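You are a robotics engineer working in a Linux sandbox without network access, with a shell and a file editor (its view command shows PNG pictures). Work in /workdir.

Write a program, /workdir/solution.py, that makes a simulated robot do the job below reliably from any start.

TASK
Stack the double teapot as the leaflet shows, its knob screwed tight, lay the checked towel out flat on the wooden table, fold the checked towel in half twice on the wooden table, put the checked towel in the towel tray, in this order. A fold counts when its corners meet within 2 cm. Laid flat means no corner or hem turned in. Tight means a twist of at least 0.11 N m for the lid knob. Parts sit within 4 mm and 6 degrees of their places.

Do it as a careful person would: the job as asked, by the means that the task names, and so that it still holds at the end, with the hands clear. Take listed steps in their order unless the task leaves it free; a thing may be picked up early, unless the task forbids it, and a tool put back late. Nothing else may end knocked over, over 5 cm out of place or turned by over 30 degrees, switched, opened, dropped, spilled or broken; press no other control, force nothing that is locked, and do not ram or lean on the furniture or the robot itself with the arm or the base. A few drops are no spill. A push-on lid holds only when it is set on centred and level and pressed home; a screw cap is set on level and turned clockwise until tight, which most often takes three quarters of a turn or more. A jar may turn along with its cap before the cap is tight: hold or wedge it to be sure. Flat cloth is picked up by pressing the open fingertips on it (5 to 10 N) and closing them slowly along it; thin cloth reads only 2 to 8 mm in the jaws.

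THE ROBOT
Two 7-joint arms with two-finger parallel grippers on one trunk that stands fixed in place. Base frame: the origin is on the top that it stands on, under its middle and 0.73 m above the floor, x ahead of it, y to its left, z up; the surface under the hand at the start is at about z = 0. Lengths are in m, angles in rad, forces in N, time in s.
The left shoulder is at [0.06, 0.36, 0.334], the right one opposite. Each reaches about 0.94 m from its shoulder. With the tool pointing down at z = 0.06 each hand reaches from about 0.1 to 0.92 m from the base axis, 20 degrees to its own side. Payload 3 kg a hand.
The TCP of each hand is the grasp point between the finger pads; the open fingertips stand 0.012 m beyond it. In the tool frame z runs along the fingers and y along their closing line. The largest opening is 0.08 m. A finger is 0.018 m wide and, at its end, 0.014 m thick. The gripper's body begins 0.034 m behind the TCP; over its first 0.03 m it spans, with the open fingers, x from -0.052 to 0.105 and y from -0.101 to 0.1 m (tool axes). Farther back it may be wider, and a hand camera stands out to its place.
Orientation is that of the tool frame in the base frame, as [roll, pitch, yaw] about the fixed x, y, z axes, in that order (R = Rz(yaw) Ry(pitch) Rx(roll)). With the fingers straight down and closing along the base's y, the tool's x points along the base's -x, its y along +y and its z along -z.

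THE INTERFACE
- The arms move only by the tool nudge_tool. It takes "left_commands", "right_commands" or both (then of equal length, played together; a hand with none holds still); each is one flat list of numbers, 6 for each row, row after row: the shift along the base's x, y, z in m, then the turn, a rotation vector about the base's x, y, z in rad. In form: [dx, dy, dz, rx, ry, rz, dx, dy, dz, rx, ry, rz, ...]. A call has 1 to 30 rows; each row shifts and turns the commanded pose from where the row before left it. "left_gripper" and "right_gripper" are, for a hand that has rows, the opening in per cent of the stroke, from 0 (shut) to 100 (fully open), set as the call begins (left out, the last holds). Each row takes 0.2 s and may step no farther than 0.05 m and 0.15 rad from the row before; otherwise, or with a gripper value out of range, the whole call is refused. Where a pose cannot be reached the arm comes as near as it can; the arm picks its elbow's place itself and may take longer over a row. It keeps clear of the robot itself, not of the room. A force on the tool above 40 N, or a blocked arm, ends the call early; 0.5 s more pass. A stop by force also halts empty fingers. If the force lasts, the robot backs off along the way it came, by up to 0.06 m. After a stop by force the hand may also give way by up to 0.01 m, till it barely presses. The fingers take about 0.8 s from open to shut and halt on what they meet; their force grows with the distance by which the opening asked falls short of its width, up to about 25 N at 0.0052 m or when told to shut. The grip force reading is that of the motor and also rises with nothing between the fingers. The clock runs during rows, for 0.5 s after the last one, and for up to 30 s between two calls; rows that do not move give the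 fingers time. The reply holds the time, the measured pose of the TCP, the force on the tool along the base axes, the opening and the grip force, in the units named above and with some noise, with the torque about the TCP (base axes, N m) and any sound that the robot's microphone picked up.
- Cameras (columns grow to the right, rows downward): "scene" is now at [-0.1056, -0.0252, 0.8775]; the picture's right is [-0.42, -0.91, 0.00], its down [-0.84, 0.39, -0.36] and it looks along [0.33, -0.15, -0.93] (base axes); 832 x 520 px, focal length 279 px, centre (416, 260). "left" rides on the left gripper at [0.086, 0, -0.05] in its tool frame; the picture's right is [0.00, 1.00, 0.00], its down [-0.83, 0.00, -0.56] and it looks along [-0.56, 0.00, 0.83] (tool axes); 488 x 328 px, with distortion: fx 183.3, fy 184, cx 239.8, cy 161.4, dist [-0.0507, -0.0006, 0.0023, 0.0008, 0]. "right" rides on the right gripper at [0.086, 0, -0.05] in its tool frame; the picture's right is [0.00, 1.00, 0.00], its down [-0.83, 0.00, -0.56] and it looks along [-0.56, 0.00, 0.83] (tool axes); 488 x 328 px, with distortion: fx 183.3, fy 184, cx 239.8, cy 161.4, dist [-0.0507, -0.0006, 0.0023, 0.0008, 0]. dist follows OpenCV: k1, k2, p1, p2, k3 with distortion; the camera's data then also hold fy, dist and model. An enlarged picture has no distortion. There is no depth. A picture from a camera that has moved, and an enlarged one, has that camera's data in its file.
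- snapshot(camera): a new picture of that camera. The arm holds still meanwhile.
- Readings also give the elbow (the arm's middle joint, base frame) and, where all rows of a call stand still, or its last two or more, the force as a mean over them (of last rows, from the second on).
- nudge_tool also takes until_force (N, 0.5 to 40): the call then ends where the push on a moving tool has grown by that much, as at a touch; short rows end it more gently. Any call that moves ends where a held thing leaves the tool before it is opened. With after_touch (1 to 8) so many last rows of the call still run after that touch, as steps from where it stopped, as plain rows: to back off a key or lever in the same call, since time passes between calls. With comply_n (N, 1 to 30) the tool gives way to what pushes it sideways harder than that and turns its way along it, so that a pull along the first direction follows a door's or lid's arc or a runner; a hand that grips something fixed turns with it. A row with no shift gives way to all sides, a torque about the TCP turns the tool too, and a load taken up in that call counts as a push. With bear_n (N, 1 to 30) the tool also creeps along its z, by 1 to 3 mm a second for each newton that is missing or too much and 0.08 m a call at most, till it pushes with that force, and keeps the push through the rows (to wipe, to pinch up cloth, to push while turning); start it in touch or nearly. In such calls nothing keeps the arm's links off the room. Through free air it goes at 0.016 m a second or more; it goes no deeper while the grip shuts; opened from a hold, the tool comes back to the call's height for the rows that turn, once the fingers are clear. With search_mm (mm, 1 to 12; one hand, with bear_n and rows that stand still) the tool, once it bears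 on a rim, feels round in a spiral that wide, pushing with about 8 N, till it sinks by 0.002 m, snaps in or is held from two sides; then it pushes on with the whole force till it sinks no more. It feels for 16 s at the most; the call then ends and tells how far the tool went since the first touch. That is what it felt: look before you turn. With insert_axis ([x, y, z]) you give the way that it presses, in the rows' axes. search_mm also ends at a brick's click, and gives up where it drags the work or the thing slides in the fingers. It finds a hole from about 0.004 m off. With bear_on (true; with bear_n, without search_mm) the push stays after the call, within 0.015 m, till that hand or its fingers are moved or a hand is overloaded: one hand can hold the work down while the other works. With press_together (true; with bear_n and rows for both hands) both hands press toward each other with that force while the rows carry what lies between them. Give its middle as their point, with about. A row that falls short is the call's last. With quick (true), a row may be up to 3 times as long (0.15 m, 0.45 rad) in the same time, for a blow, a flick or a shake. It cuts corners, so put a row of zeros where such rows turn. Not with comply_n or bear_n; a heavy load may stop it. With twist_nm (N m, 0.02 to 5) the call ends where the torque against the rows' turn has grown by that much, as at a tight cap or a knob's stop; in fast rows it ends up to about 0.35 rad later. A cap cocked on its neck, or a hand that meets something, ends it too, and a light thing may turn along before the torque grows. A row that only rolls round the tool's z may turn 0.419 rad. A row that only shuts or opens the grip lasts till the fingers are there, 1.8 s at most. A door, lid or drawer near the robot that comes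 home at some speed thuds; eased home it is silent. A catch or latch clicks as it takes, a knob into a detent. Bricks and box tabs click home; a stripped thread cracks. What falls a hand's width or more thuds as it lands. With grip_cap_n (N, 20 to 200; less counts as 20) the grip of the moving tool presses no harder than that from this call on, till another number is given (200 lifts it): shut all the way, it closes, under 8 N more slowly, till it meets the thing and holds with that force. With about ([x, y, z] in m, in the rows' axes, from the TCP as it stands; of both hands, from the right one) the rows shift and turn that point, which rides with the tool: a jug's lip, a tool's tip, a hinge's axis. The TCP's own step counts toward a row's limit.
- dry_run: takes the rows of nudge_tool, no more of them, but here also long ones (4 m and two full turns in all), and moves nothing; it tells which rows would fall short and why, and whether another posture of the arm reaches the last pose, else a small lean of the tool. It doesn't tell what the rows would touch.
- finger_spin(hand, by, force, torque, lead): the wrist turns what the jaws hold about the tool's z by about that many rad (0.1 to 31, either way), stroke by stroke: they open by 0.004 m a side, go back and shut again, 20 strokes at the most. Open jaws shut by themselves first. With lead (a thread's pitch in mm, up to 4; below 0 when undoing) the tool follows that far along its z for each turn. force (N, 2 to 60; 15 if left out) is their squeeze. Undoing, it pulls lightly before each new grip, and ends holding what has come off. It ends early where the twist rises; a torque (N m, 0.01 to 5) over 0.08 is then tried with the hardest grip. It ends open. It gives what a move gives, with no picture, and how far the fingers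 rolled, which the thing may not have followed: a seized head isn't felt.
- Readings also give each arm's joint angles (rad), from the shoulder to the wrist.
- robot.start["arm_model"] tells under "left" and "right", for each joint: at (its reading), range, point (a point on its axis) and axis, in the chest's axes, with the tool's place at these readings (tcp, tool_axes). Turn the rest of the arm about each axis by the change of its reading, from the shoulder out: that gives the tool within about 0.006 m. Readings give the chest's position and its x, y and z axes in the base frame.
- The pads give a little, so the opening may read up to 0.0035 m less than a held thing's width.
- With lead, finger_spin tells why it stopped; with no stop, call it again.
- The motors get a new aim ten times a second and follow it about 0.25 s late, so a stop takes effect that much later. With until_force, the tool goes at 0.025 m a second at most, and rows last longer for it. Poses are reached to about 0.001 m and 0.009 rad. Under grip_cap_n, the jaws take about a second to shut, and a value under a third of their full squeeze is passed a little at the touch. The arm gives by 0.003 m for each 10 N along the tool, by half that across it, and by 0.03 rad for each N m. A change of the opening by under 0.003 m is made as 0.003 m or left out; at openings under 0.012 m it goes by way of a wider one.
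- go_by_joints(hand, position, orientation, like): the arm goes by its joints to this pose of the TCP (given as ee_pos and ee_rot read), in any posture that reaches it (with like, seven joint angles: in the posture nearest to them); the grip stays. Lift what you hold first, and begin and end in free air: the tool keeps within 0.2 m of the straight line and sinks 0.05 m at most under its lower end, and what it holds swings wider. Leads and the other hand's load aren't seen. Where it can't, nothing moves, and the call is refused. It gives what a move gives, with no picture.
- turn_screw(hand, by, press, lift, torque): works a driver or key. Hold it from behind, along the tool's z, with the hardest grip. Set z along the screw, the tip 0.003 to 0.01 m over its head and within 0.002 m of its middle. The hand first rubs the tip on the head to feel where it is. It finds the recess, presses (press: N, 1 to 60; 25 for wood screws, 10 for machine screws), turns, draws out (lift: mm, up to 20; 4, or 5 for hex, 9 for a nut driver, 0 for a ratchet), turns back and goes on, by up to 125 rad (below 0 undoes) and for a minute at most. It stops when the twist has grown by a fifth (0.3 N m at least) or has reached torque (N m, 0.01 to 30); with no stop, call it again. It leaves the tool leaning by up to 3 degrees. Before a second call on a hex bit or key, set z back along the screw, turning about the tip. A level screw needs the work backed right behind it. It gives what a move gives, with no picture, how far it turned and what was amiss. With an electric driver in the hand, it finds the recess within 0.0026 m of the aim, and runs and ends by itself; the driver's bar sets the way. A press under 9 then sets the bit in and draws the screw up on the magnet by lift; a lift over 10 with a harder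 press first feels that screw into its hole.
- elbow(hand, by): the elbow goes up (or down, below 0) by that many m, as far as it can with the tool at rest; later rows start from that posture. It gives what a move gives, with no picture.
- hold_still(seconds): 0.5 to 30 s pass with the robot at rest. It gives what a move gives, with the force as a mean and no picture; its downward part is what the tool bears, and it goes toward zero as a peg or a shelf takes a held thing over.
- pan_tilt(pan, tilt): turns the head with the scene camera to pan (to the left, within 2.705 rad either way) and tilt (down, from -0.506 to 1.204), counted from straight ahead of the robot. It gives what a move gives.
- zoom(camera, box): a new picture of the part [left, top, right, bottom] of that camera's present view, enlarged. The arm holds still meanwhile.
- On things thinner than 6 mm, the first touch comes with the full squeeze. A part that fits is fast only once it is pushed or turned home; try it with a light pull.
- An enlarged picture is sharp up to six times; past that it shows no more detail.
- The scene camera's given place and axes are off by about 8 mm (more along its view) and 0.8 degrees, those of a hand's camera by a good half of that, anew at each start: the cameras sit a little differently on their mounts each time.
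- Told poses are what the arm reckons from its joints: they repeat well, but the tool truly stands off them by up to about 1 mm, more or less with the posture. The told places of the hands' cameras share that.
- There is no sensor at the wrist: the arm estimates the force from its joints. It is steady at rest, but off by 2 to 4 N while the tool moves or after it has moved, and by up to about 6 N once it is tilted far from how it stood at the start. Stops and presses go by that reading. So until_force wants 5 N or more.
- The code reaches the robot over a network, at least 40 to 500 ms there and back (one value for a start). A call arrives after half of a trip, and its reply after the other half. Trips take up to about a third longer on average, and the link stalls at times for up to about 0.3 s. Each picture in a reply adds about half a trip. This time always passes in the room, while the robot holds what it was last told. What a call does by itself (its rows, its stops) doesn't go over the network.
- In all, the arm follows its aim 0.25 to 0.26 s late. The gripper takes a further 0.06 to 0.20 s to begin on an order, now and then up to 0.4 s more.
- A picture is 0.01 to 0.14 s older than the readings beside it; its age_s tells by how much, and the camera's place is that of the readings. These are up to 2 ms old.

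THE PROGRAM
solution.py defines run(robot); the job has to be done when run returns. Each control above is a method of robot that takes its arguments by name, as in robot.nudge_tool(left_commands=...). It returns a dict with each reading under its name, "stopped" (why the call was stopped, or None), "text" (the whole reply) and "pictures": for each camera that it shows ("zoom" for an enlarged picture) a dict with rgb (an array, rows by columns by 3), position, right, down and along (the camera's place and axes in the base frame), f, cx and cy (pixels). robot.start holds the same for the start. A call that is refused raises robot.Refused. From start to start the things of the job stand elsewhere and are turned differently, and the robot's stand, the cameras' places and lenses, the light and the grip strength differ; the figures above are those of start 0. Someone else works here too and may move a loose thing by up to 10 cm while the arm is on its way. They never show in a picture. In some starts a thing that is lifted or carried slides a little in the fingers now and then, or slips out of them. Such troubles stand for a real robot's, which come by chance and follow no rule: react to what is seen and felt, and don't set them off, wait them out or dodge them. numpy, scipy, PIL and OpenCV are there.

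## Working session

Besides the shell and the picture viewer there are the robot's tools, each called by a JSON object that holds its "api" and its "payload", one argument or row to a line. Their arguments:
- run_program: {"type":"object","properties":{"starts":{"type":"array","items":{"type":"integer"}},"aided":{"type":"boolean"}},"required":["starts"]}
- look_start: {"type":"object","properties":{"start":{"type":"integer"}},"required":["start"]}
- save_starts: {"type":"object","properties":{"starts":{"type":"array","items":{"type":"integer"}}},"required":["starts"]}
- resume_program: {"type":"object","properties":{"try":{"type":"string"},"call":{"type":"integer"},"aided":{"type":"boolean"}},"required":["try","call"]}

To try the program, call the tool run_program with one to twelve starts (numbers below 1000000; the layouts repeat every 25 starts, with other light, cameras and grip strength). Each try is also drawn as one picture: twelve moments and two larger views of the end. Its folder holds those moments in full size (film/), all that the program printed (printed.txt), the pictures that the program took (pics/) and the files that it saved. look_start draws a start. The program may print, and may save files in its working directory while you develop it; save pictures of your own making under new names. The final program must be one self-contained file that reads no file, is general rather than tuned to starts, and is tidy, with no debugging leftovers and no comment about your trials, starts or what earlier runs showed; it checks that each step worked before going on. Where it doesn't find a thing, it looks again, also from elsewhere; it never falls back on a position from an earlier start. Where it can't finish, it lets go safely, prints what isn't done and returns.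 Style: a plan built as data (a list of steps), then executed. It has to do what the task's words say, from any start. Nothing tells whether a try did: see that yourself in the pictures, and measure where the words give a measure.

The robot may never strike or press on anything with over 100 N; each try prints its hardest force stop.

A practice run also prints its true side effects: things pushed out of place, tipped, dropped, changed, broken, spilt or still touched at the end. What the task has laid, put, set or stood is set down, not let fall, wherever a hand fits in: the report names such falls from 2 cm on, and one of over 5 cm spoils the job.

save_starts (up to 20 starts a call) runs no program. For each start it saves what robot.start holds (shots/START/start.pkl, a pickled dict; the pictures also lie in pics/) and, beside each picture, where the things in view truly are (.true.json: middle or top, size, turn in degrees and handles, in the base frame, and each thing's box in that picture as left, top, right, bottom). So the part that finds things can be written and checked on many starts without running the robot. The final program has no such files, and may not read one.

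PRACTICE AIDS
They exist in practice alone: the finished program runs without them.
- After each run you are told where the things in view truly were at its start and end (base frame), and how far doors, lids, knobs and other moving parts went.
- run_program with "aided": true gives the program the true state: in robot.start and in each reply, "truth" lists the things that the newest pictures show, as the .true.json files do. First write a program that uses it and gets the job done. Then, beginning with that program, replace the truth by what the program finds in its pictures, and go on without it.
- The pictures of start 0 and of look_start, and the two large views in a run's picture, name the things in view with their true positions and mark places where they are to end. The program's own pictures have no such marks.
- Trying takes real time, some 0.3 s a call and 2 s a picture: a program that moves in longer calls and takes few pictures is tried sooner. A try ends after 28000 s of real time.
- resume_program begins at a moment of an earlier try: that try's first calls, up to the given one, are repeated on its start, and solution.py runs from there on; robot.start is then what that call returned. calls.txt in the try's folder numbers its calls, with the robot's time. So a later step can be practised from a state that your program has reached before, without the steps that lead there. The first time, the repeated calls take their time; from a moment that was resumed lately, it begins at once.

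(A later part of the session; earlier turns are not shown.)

```bash
cd /workdir; cat runs/149*/log.txt; C=4 dev/last 12 0.65 149
```

```text
173 from 124:5:91
176   see 0.0324 [146 201 165 207] mis 9 c3 F2 17 [[-11,11,7],[-13,6,1],[0,0,1],[-4,13,8]] z28
197   slide [-64,105,0]
203   see 0.0313 [168 209 146 192] mis 8 c17 F2 17 [[9,-13,7],[13,-7,1],[0,0,1],[1,-14,8]] z27
215   slide [16,19,0]
219   see 0.0314 [168 208 147 192] mis 9 c26 F2 17 [[11,-12,7],[14,-6,1],[0,0,1],[4,-13,8]] z27
232   slide [0,57,0]
237   see 0.0313 [167 208 146 193] mis 7 c35 F2 19 [[10,-11,7],[13,-6,0],[0,0,-5],[3,-14,8]] z26
255 held 4 24 [[-47,3,1],[-38,14,-14],[-55,17,-2],[-55,0,-3]] tcp [323,419,24] g4.5 c46
260 hung 33 [[-48,-2,3],[-32,25,-6],[-53,18,8],[-54,1,-3]] tcp [323,332,245] g4.3 c48
277 in 26 [[-47,1,5],[-37,18,-11],[-52,21,1],[-54,1,0]] tcp [30,277,31] g4.3 c57
287 free 17 [[9,-13,11],[12,-6,5],[0,0,5],[1,-16,12]]
```

View /workdir/pics/m0.png

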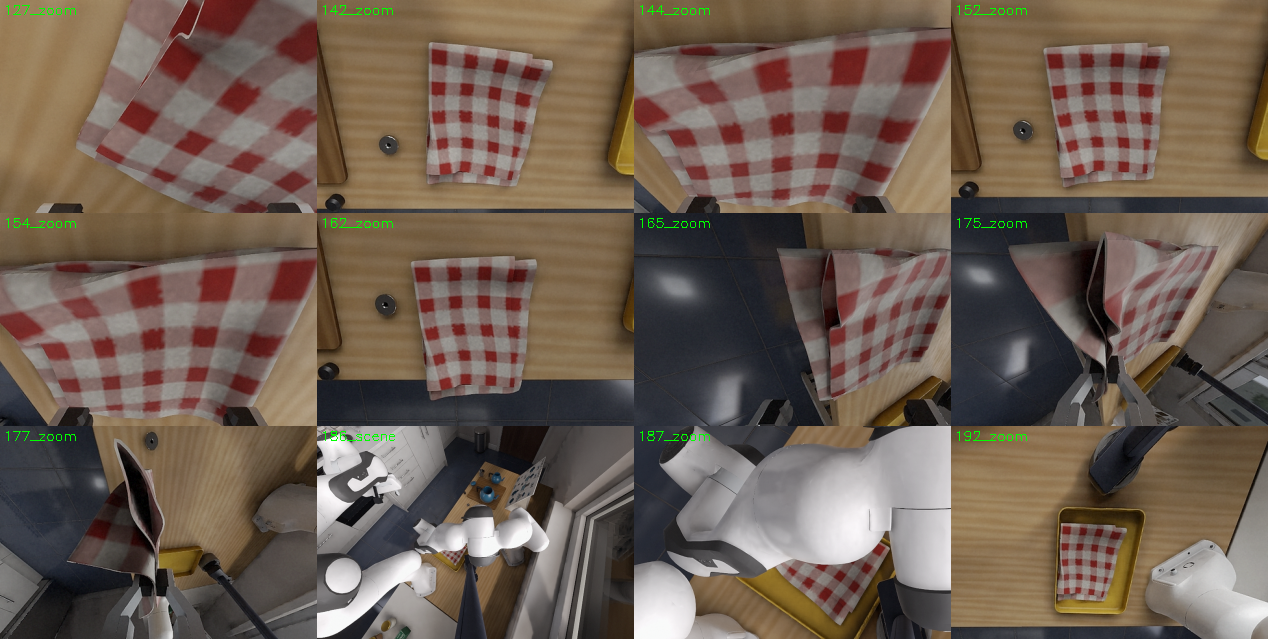

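```bash
cd /workdir && wc -l src/*.py && cat src/m_towel.py src/l_cloth.py src/z_plan.py
```

```text
  112 src/a_geom.py
  148 src/b_arm.py
  157 src/c_view.py
   90 src/d_shapes.py
  177 src/e_fit.py
   70 src/f_table.py
   85 src/g_scene.py
  162 src/h_survey.py
  186 src/i_grasp.py
  155 src/j_teapot.py
  126 src/k_outline.py
  190 src/l_cloth.py
  300 src/m_towel.py
   62 src/z_plan.py
 2020 total
# ---------------------------------------------------------------- the towel

HEM_INSETS = 0.016, 0.024
WING = 0.071
Form = namedtuple("Form", "name width depth slack bluntness")
SPREAD = Form("lying flat", SHORT, LONG, 0.016, 0.012)
HALVED = Form("neatly folded once", SHORT / 2, LONG + 0.008, 0.02, 0.03)
QUARTERED = Form("neatly folded twice", 0.15, 0.2, 0.04, 0.03)


def lane_ends(scene):
    """How far along the table the free lane between the tray and the teapot begins and ends."""
    along = scene.table.along
    last = scene.things[KETTLE].p @ along - KETTLE.radius
    return last - 0.41 if scene.tray is None else (carry(scene.tray, TRAY_RIM) @ along).max(), last


def lane(scene):
    first, last = lane_ends(scene)
    return min((first + last - 0.011) / 2, last - 0.216)


def in_lane(scene, back, height):
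    """The point of the lane that is so far back from the table's edge."""
    return lane(scene) * scene.table.along + (scene.table.edge - back) * scene.table.out + UP * height


def look_at_towel(scene, reach=0.25):
    scene.outline = see_towel(scene, reach)
    return scene.outline.quadrangle(scene.table.along)


def lies(scene, form):
    """Whether the towel, as last seen, has this form."""
    corners = scene.outline.quadrangle(scene.table.along)
    errors = np.abs(sides_of(corners) - [form.width, form.depth] * 2)
    return errors.max() < form.slack and scene.outline.misfit(corners) < 0.024 and max(map(scene.outline.blunt, corners)) < form.bluntness


def expect(scene, form):
    """The corners of the towel, which an earlier step should have given this form."""
    if scene.outline is None:
        look_at_towel(scene)
    if not lies(scene, form):
        raise Undone("the towel is not " + form.name)
    return scene.outline.quadrangle(scene.table.along)


def confirm(scene, form):
    corners = look_at_towel(scene, 0.07 + form.depth * 0.45)
    if not lies(scene, form):
        raise Trouble("the towel is not " + form.name)
    return corners


def hem_axes(ends, side):
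    """At the hem's left (0) or right (1) corner: the direction out along the hem, and that into the towel."""
    return level(ends[side] - ends[1 - side]), np.cross(level(ends[1] - ends[0]), UP)


def hem_grip(scene, side, ends, points, askew=(0, 15, -15, 30, 45)):
    """A grip across the hem near one of its corners, or None if that side's hand cannot work there."""
    outward, inward = hem_axes(ends, side)
    options = (grip_at(ends[side] + 0.015 * inward - HEM_INSETS[side] * outward, turned(rad(angle) * (1 - 2 * side)) @ outward, rad(lean))
               for angle in askew for lean in (0, 8)[:side + 1])
    return next((grip for grip in options if workable(scene, scene.arms[side], grip, points)), None)


def shift_hem(scene, ends, points):
    """Swings the hem by its left corner and draws it along, till both hands can take it; gives the corners' new places."""
    outward, inward = hem_axes(ends, 0)
    presses = [grip_at(ends[0] + 0.045 * inward - 0.03 * outward, camera) for camera in (outward, -outward)]
    for angle, pull in sorted(itertools.product(rad(np.arange(-20, 81, 5)), np.arange(0, 0.16, 0.02)), key=lambda move: 0.3 * abs(move[0]) + move[1]):
        def moved(pose, length):
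            return Pose(ends[1] + (pose.p + length * outward - ends[1]) @ turned(angle).T, turned(angle) @ pose.R)

        places = [moved(Pose(ends, np.eye(3)), pull - spare).p for spare in (0, 0.02)]
        if places[0][0] @ scene.table.out < scene.table.edge - 0.015 and all(
                hem_grip(scene, side, place, points, (0, 15)) for place in places for side in (0, 1)):
            for press in presses:
                path = [press, moved(press, 0), moved(press, pull)]
                if all(workable(scene, scene.right, pose, points) for pose in path):
                    slide(scene, path)
                    return places[0]
    raise Trouble("the towel's hem is out of reach")


def take_hem(scene):
    """Takes a short side of the towel by its corners."""
    table, outline, points = scene.table, scene.outline, scene.obstacles()
    hems = [outline.quadrangle(table.along)[[3, 2]]] if outline.area > 0.9 * LONG * SHORT else []
    hems += sorted(outline.hems(), key=lambda ends: (ends[1] - ends[0]) @ table.out)
    hems = [ends for ends in hems if level(ends[1] - ends[0]) @ (table.along - table.out) > 0.4]
    if not hems:
        raise Trouble("no short side of the towel lies open")
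    ends = hems[0]
    for _ in range(4):
        grips = [hem_grip(scene, side, ends, points) for side in (0, 1)]
        if None not in grips:
            approach(scene, dict(zip(scene.arms, grips)))
            return pinch(scene, dict(zip(scene.arms, grips)))
        ends = shift_hem(scene, ends, points)
        look_at_towel(scene)
        ends = np.array([scene.outline.corner_near(end) for end in ends])
    raise Trouble("the towel's hem is out of reach")


def lay_flat(scene):
    """Hangs the towel from a short side, lays it out toward the table's edge and pats down what the fingers have creased."""
    table, arms = scene.table, scene.arms
    if scene.towel is None:
        scene.towel = in_lane(scene, 0.2, 0)
    look_at_towel(scene)
    if lies(scene, SPREAD):
        return
    take_hem(scene)
    hold = Hold(scene, arms, slack=0.002)
    halfway = unit(hold.way + table.out)
    aside = (HEM_INSETS[0] - HEM_INSETS[1]) / 2 * table.along
    hold.move((in_lane(scene, 0.13, 0.2) + aside, halfway), (in_lane(scene, 0.06, 0.41) + aside, table.out, 10), speed=0.15)
    end = in_lane(scene, 0.063, 0.019) + aside
    last = [(at_height(end - 0.005 * table.out, 0.05), table.out, -15), (end, table.out, -15)]
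    hold.drape(*(touch_down(end, table.out, LONG - 0.015, drag, lean) + last for drag in (0.015, 0, -0.015) for lean in (35, 45, 55, 65)), speed=0.12)
    stage(scene, "laid")
    let_lie(scene, arms, PINCH, table.out)
    stage(scene, "let")
    smooth(scene, hold, [(at_height(end + ahead * table.out, TIPS + height), table.out) for ahead, height in ((0, 0.035), (0.005, 0.003), (0.025, 0.003))], 0)
    scene.towel = in_lane(scene, 0.22, 0)
    confirm(scene, SPREAD)


def fold_once(scene):
    """Lifts the flat towel at two points of its long middle line and lays it down doubled, its crease toward the tray."""
    table, arms, corners = scene.table, scene.arms, expect(scene, SPREAD)
    near, far = corners[:2].mean(0), corners[2:].mean(0)
    axis = level(far - near)
    grips = {scene.right: grip_at(near + 0.022 * axis, -axis, rad(20)), scene.left: grip_at(far - 0.014 * axis, axis)}
    approach(scene, grips)
    press_on(scene.left, grips[scene.left])
    for arm, grip in grips.items():
        pinch(scene, {arm: grip}, 0.0017)
    hold = Hold(scene, arms, np.cross(UP, axis))
    hold.move((at_height(hold.middle + 0.02 * table.out, 0.17), hold.way), speed=0.1)
    stage(scene, "doubled")

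    def stops(angle, lean):
        way = turned(rad(angle)) @ -table.along
        end = in_lane(scene, 0.02 + (far - hold.middle) @ axis, 0.018) + (0.05 + 0.001 * angle) * way
        return touch_down(end, way, SHORT / 2, 0.04, lean) + [(end - back * way + up * UP, way, 20) for back, up in ((0.03, 0.027), (0.02, 0), (0, 0))]

    hold.drape(*(stops(angle, lean) for angle in (0, 10, 20, 30) for lean in (20, 30, 40)))
    persist(scene.rig.play, {arm: [np.r_[UP * 0.002, 0, 0, 0]] * 4 for arm in arms}, gap=0.04)
    lift(scene, arms)
    scene.towel = in_lane(scene, 0.21, 0)
    confirm(scene, HALVED)


def jut_out(scene, form, layers):
    """Slides the folded towel till its far side is just over the table's edge; gives that side's right and left end."""
    table, out, corners = scene.table, scene.table.out, expect(scene, form)
    for _ in range(5):
        middle, outward = corners.mean(0), level(corners[2] + corners[3] - corners[0] - corners[1])
        far = scene.outline.flanks(middle, np.cross(UP, outward))[0]
        ready = far @ out < table.edge and angle_between(outward, out) < rad(5)
        aside = np.clip(far @ table.along - lane(scene), -0.02, 0.02) * table.along
        goal = Pose(in_lane(scene, -OVERHANG if ready else 0.03, 0) + aside, swing(outward, out))
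        lead = 0.11 if ready or far @ out < goal.p @ out else form.depth - 0.09
        press = grip_at(far - lead * outward, np.cross(outward, UP))
        slide(scene, [press, compose(goal, shifted(press, -far))], STROKE, layers)
        scene.towel = expected = carry(goal, middle - far)
        corners = confirm(scene, form)
        if ready and norm(corners.mean(0) - expected) < 0.014:
            return scene.outline.flanks(goal.p - 0.04 * out, out) + 0.04 * out
    raise Trouble("the towel does not lie at the table's edge")


def hang(scene, tips, height, back):
    """Lifts the held side till the towel hangs, and turns it about: the cloth curls toward its underside, which must end on top to lie flat."""
    arm, out = scene.right, scene.table.out
    top = at_height(tips - back * out, height)
    tow(arm, (at_height(tips - 0.02 * out, 0.55 * height), -out, -26))
    stage(scene, "mid")
    tow(arm, (top, -out, 0))
    stage(scene, "lifted")
    tow(arm, (top, out, 0))
    stage(scene, "hung")


def fold_twice(scene):
    """Hangs the doubled towel from one end, lays the other end down at the table's edge and brings the held one over on it."""
    table, arm, out = scene.table, scene.right, scene.table.out
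    ends = jut_out(scene, HALVED, 2)
    tips = take_overhang(scene, ends[0] + WING * unit(ends[1] - ends[0]), 2)
    beyond = turned(np.pi) @ (ends[0] - tips) + 2 * ((ends[0] - tips) @ out) * out

    def stop(back, height):
        return at_height(tips - back * out, height), out, 0

    hang(scene, tips, 0.42, -0.04)
    tow(arm, stop(-0.04, 0.345), stop(0.06, 0.34), stop(0.285, 0.2), stop(0.23, 0.165))
    stage(scene, "half")
    corner = corner_in_view(scene, tips + beyond - 0.06 * out, out - table.along)
    seen(scene, corner, beyond)
    end = at_height(corner - beyond - 0.015 * out - 0.006 * table.along, 0.014)
    tow(arm, (end - 0.042 * out + 0.046 * UP, out, 6))
    tow(arm, (end - 0.012 * out + 0.016 * UP, out, 6), (end, out, 6), speed=0.04)
    stage(scene, "end")
    let_fall_forward(scene, out)
    scene.towel = at_height(end - 0.08 * out, 0)
    confirm(scene, QUARTERED)


def look_at_tray(scene, along=0.12, out=0.03):
    table = scene.table
    expected = in_lane(scene, 0.2, 0) - 0.31 * table.along if scene.tray is None else scene.tray.p
    scene.travel(scene.left, PARKED, gap=STROKE)
    scene.travel(scene.right, overhead(scene, expected + along * table.along + out * table.out, 0.42), gap=STROKE)
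    return look_at_patch(scene, expected, 0.26, 0.26)


def find_the_tray(scene):
    """Measures the tray's place from above."""
    for along, out in ((0.12, 0.03), (0.2, 0.06), (0.2, -0.08)):
        tray = find_tray([look_at_tray(scene, along, out)])
        if tray is not None:
            scene.tray = tray
            return
    raise Trouble("the tray is not in view")


def way_into_tray(scene):
    """The stops by which the right hand can lay the hanging packet lengthwise in the tray."""
    axis = scene.tray.R[:, 1] * np.sign(scene.tray.R[:, 1] @ scene.table.out)
    for aside, ahead in itertools.product((-0.005, 0.008, 0.02), (0, -0.015, 0.015)):
        end = at_height(scene.tray.p + (0.07 + ahead) * axis + aside * np.cross(axis, UP), 0)
        stops = [(end - back * axis + height * UP, axis, lean)
                 for back, height, lean in ((0.175, 0.235, 10), (0.175, 0.195, 15), (0.14, 0.145, 20), (0.03, 0.05, 25), (0, 0.02, 25))]
        if scene.rig.allows({scene.right: [towing(*stop) for stop in stops]}):
            return stops
    raise Trouble("the arm has no room over the tray")


def turn_about(scene):
    """Turns the folded towel's hems to the table's edge, with one fingertip pinning its corners together."""
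    arm, corners = scene.right, expect(scene, QUARTERED)
    middle, outward = corners.mean(0), level(corners[2] + corners[3] - corners[0] - corners[1])
    pin = corners[1] + 0.02 * (outward + np.cross(UP, outward))
    toward, goal, paths = level(middle - pin), in_lane(scene, 0.15, 0), []
    for side, sense in itertools.product((1, -1), SENSES):
        press = grip_at(pin + STROKE / 2 * toward, side * np.cross(toward, UP))
        angle = sense * np.pi + wrap(scene.table.facing - bearing(outward))
        paths.append([compose(Pose(middle + u * (goal - middle), turned(u * angle)), shifted(press, -middle)) for u in np.linspace(0, 1, 7)])
    slide(scene, min(paths, key=lambda path: max(abs(arm.roll(pose)) for pose in path)), STROKE, 4)
    scene.towel = goal
    confirm(scene, QUARTERED)


SENSES = (1,)


def put_in_tray(scene):
    """Takes the folded towel by all its hems, close to the corners, and lays it in the tray."""
    arm, out = scene.right, scene.table.out
    ends = jut_out(scene, QUARTERED, 4)
    tips = take_overhang(scene, ends[1] + 0.06 * unit(ends[0] - ends[1]), 4)
    tow(arm, (at_height(tips - 0.02 * out, 0.1), out, 25), (at_height(tips - 0.08 * out, 0.235), out, 10))
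    stage(scene, "hung")
    stops = way_into_tray(scene)
    tow(arm, stops[0])
    tow(arm, *stops[1:], speed=0.05)
    stage(scene, "in")
    let_fall_forward(scene, stops[-1][1])
    stage(scene, "put")
    scene.towel = scene.tray.p
    scene.outline = Outline(scene.table, look_at_tray(scene), scene.tray.p, 0.2)
    stage(scene, "free")
    if (np.abs(carry(inverse(scene.tray), scene.outline.points)[:, :2]) > TRAY_HALF + 0.025).any():
        raise Trouble("the towel is not wholly in the tray")


def chosen(*a):
    pass


def seen(scene, corner, beyond):
    pass


def stage(scene, label):
    pass


def peek(arm):
    pass


def note(grips):
    pass


# ---------------------------------------------------------------- handling cloth

TIPS, PINCH = 0.012, 0.05
CLOTH_GAP = 0.0012
OVERHANG, EDGE_LEAN = 0.025, 34


def grip_at(point, camera, lean=0.0):
    """The hand with its fingertips on a point of the table, its camera on the given side and its fingers leaning that way."""
    pointing = leaning(camera, lean)
    return Pose(at_height(point, 0.002) - TIPS * pointing, tool_rot(bearing(camera), pointing))


def workable(scene, arm, grip, points):
    poses = [grip, within_reach(arm, shifted(grip, UP * 0.05))]
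    return arm.reaches(grip) and all(scene.room(arm, pose, PINCH, points) > 0.008 for pose in poses)


def persist(action, *arguments, **options):
    """Repeats a move that a jolt of force on the cloth has cut short."""
    for _ in range(2):
        try:
            return action(*arguments, **options)
        except Trouble:
            continue
    return action(*arguments, **options)


def approach(scene, grips, gap=PINCH):
    """Brings the hands over their grips, and checks that the towel still lies there as it was seen."""
    for arm in sorted(grips, key=lambda arm: arm is scene.left):
        scene.travel(arm, within_reach(arm, shifted(grips[arm], UP * 0.05)), gap=gap)
    if not scene.outline.still_lies(scene.right, grips[scene.right].p):
        raise Trouble("the towel is no longer where it was")
    scene.rig.follow({arm: [shifted(grip, UP * 0.025)] for arm, grip in grips.items()})


def press_on(arm, grip, layers=1):
    """Lowers the fingertips till they bear on the cloth."""
    def lower(force):
        drop = arm.pose.p[2] - grip.p[2] + 0.007
        arm.nudge(-UP * drop, int(drop / 0.003) + 1, until_force=force)

    for force in (5, 6, 7, 8, 10):
        persist(lower, force)
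        if arm.pose.p[2] < grip.p[2] + 0.002 + 0.002 * layers:
            return
    raise Trouble("the fingers met something above the towel")


def pinch(scene, grips, depth=0.001):
    """Presses the open fingertips on the cloth, closes them all at once and checks that each hand has some."""
    for arm in sorted(grips, key=lambda arm: arm is scene.left):
        press_on(arm, grips[arm])
        for share in (1, 1, 0.7, 0.4):
            with contextlib.suppress(Trouble):
                arm.nudge(-UP * depth * share)
                break
    note(grips)
    persist(scene.rig.play, {arm: [np.zeros(6)] for arm in grips}, gap=0)
    scene.rig.play({arm: [np.r_[UP * 0.006, 0, 0, 0]] * 2 for arm in grips})
    check_held(grips)


def towing(tips, way, lean):
    """The hand with its fingertips at a point, its camera to the right of the way and its fingers trailing by some degrees."""
    pointing = leaning(-way, rad(lean))
    return Pose(tips - TIPS * pointing, tool_rot(bearing(way) - np.pi / 2, pointing))


def tow(arm, *stops, speed=0.08):
    arm.go(*(towing(*stop) for stop in stops), speed=speed)
    check_held([arm])


def take_overhang(scene, point, layers):
    """Takes a side that juts out over the table's edge by its faces: one finger goes under it and tips it up against the other."""
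    table, arm, top = scene.table, scene.right, 0.003 + 0.0015 * layers

    def hand(beyond, height, gap):
        shut = towing(at_height(table.at_edge(point, beyond), height), table.out, EDGE_LEAN)
        return shifted(shut, -shut.R[:, 1] * np.sign(shut.R[:, 1] @ table.out) * gap / 2)

    approach(scene, {arm: hand(0.048, top - 0.03, STROKE)}, STROKE)
    arm.go(hand(0.048, top - 0.04, STROKE), hand(0.012, top - 0.04, STROKE), speed=0.06)
    stage(scene, "at edge %d" % layers)
    for beyond, height, gap in ((0.012, top - 0.024, 0.062), (0.008, top - 0.01, 0.044), (0, top, 0.028), (-0.002, top, 0.014), (-0.002, top, 0)):
        persist(arm.go, hand(beyond, height, gap), speed=0.06, gap=gap)
        stage(scene, "closing")
    arm.nudge(UP * 0.004, 1, rest=2)
    check_held([arm])
    stage(scene, "held %d" % layers)
    return at_height(table.at_edge(point, -0.002), 0)


def let_fall_forward(scene, way):
    """Opens the right hand's front finger, so that the held end lies down, and lifts the hand."""
    persist(scene.right.nudge, 0.024 * way + 0.004 * UP, 3, rest=1, gap=PINCH)
    lift(scene, [scene.right])


def check_held(arms):
    if not all(CLOTH_GAP <= arm.gap < 0.02 for arm in arms):
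        raise Trouble("the towel is not between the fingers")


def lift(scene, arms, **options):
    scene.rig.follow({arm: [within_reach(arm, shifted(arm.pose, UP * 0.05))] for arm in arms}, speed=0.1, **options)


def let_lie(scene, arms, gap, way=0 * UP):
    """Opens the fingers and lifts them off the cloth; with a way, only the finger on that side moves."""
    shifts = {arm: arm.pose.R[:, 1] * np.sign(arm.pose.R[:, 1] @ way) * gap / 2 for arm in arms}
    persist(scene.rig.play, {arm: [np.r_[shift / 3, 0, 0, 0]] * 3 + [np.zeros(6)] for arm, shift in shifts.items()}, gap=gap)
    lift(scene, arms)


def put_down(scene):
    """Lays down whatever the fingers still have of the towel, so that it trails behind them."""
    table, arms = scene.table, [arm for arm in scene.arms if arm.load is None and CLOTH_GAP <= arm.gap < 0.014]
    if arms:
        run = max(min(min(table.edge - 0.05 - arm.pose.p @ table.out, arm.pose.p[2] - 0.04) for arm in arms), 0)
        goals = {arm: Pose(at_height(arm.pose.p + run * table.out, min(arm.pose.p[2], 0.04)), swing(arm.pose.R[:, 1], level(arm.pose.R[:, 1])) @ arm.pose.R)
                 for arm in arms}
        scene.rig.follow({arm: [within_reach(arm, goal)] for arm, goal in goals.items()}, speed=0.1)
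        let_lie(scene, arms, PINCH)


def slide(scene, path, gap=PINCH, layers=2):
    """Slides the cloth along a path under the right hand's fingertips."""
    arm = scene.right
    approach(scene, {arm: path[0]}, gap)
    press_on(arm, path[0], layers)
    height = arm.pose.p[2] - 0.0005
    for goal in path[1:]:
        persist(arm.go, Pose(at_height(goal.p, height), goal.R), speed=0.05)
    lift(scene, [arm])


def smooth(scene, hold, stops, gap):
    """Strokes over the cloth with shut fingers, from the first stop on; at the last one they spread to the gap."""
    scene.rig.follow(hold.paths(stops[:1]), gap=0)
    persist(scene.rig.follow, hold.paths(stops[1:]), speed=0.05)
    if gap:
        persist(scene.rig.play, {arm: [np.zeros(6)] for arm in hold.hands}, gap=gap)
    lift(scene, hold.hands, gap=max(gap, PINCH))


class Hold:
    """The hands that hold the towel, moved as one; way is the level direction in which they will lay it down."""

    def __init__(self, scene, arms, way=None, slack=0.0):
        self.rig, self.middle = scene.rig, np.mean([arm.pose.p for arm in arms], axis=0)
        self.way = np.cross(UP, level(arms[1].pose.p - arms[0].pose.p)) if way is None else way
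        frame = inverse(self.frame(self.middle, self.way, 0))
        self.hands = {arm: compose(frame, shifted(arm.pose, slack / 2 * unit(self.middle - arm.pose.p))) for arm in arms}

    @staticmethod
    def frame(middle, way, lean):
        return Pose(middle, turned(bearing(way)) @ turn([0, rad(lean), 0]))

    def poses(self, middle, way, lean=0):
        """The hands' poses; with a lean, in degrees, their fingers trail behind."""
        return {arm: compose(self.frame(middle, way, lean), own) for arm, own in self.hands.items()}

    def reaches(self, *stop):
        return all(arm.reaches(pose) for arm, pose in self.poses(*stop).items())

    def paths(self, stops):
        return {arm: [self.poses(*stop)[arm] for stop in stops] for arm in self.hands}

    def move(self, *stops, speed=0.12):
        self.rig.follow(self.paths(stops), speed=speed)
        check_held(self.hands)

    def drape(self, *choices, speed=0.08):
        """Lays the hanging cloth out along the first list of stops that the arms can follow, and gives that list."""
        for stops in choices:
            if self.reaches(*stops[0]) and self.rig.allows(self.paths(stops)):
                self.move(stops[0])
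                self.move(*stops[1:3], speed=speed)
                self.move(*stops[3:], speed=0.04)
                return stops
        raise Trouble("the arms have no room to lay the towel out")


def touch_down(end, way, length, drag, lean):
    """Two stops from which hanging cloth touches down and is dragged so that its lower end trails."""
    top = at_height(end - (length + drag) * way, length + 0.02)
    return [(top, way, lean), (top + (drag + 0.03) * way - 0.05 * UP, way, lean)]
# ---------------------------------------------------------------- the plan

Step = namedtuple("Step", "name action arguments tries")
PLAN = [
    Step("find the things", survey, (), 3),
    Step("move parts that would be hard to reach", clear_the_way, (), 4),
    Step("set the teapot on the kettle", stack, (TEAPOT,), 5),
    Step("put the strainer in the teapot", stack, (STRAINER,), 5),
    Step("put the lid on the strainer", stack, (LID,), 5),
    Step("put the collar on the stud", stack, (COLLAR,), 5),
    Step("put the knob on the stud", stack, (KNOB,), 5),
    Step("screw the knob tight", screw_knob, (), 2),
    Step("find the tray", find_the_tray, (), 2),
    Step("lay the towel out flat", lay_flat, (), 6),
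    Step("fold the towel once", fold_once, (), 6),
    Step("fold the towel again", fold_twice, (), 6),
    Step("put the towel in the tray", put_in_tray, (), 4),
]


def back_off(scene):
    """Draws the hands up from whatever went wrong; empty fingers open first."""
    for arm in (scene.right, scene.left):
        if arm.pose.p[2] < 0.3:
            if not holds(arm):
                arm.set_gap(min(arm.gap + 0.015, STROKE))
            arm.go(within_reach(arm, shifted(arm.pose, -0.04 * arm.pose.R[:, 2])), speed=0.1)


def trouble_with(scene, name, action, *arguments):
    """Runs an action; gives what went wrong, or None."""
    try:
        action(scene, *arguments)
    except (Trouble, scene.rig.robot.Refused) as trouble:
        print("%s: %s" % (name, trouble))
        return trouble
    return None


def carry_out(scene, plan):
    """Works through the steps, repeating those that fail or come undone; gives the steps that are left."""
    index, failures = 0, [0] * len(plan)
    while index < len(plan) and failures[index] < plan[index].tries:
        step = plan[index]
        trouble = trouble_with(scene, step.name, step.action, *step.arguments)
        if trouble is None:
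            index += 1
        elif isinstance(trouble, Undone):
            index -= 1
        else:
            failures[index] += 1
            scene.outline = None
            for remedy in (put_down, back_off):
                trouble_with(scene, "backing off", remedy)
    return plan[index:]


def run(robot):
    scene = Scene(robot)
    left = carry_out(scene, PLAN)
    trouble_with(scene, "letting go", let_go)
    print("Not done: " + "; ".join(step.name for step in left) if left else "The job is done.")
```

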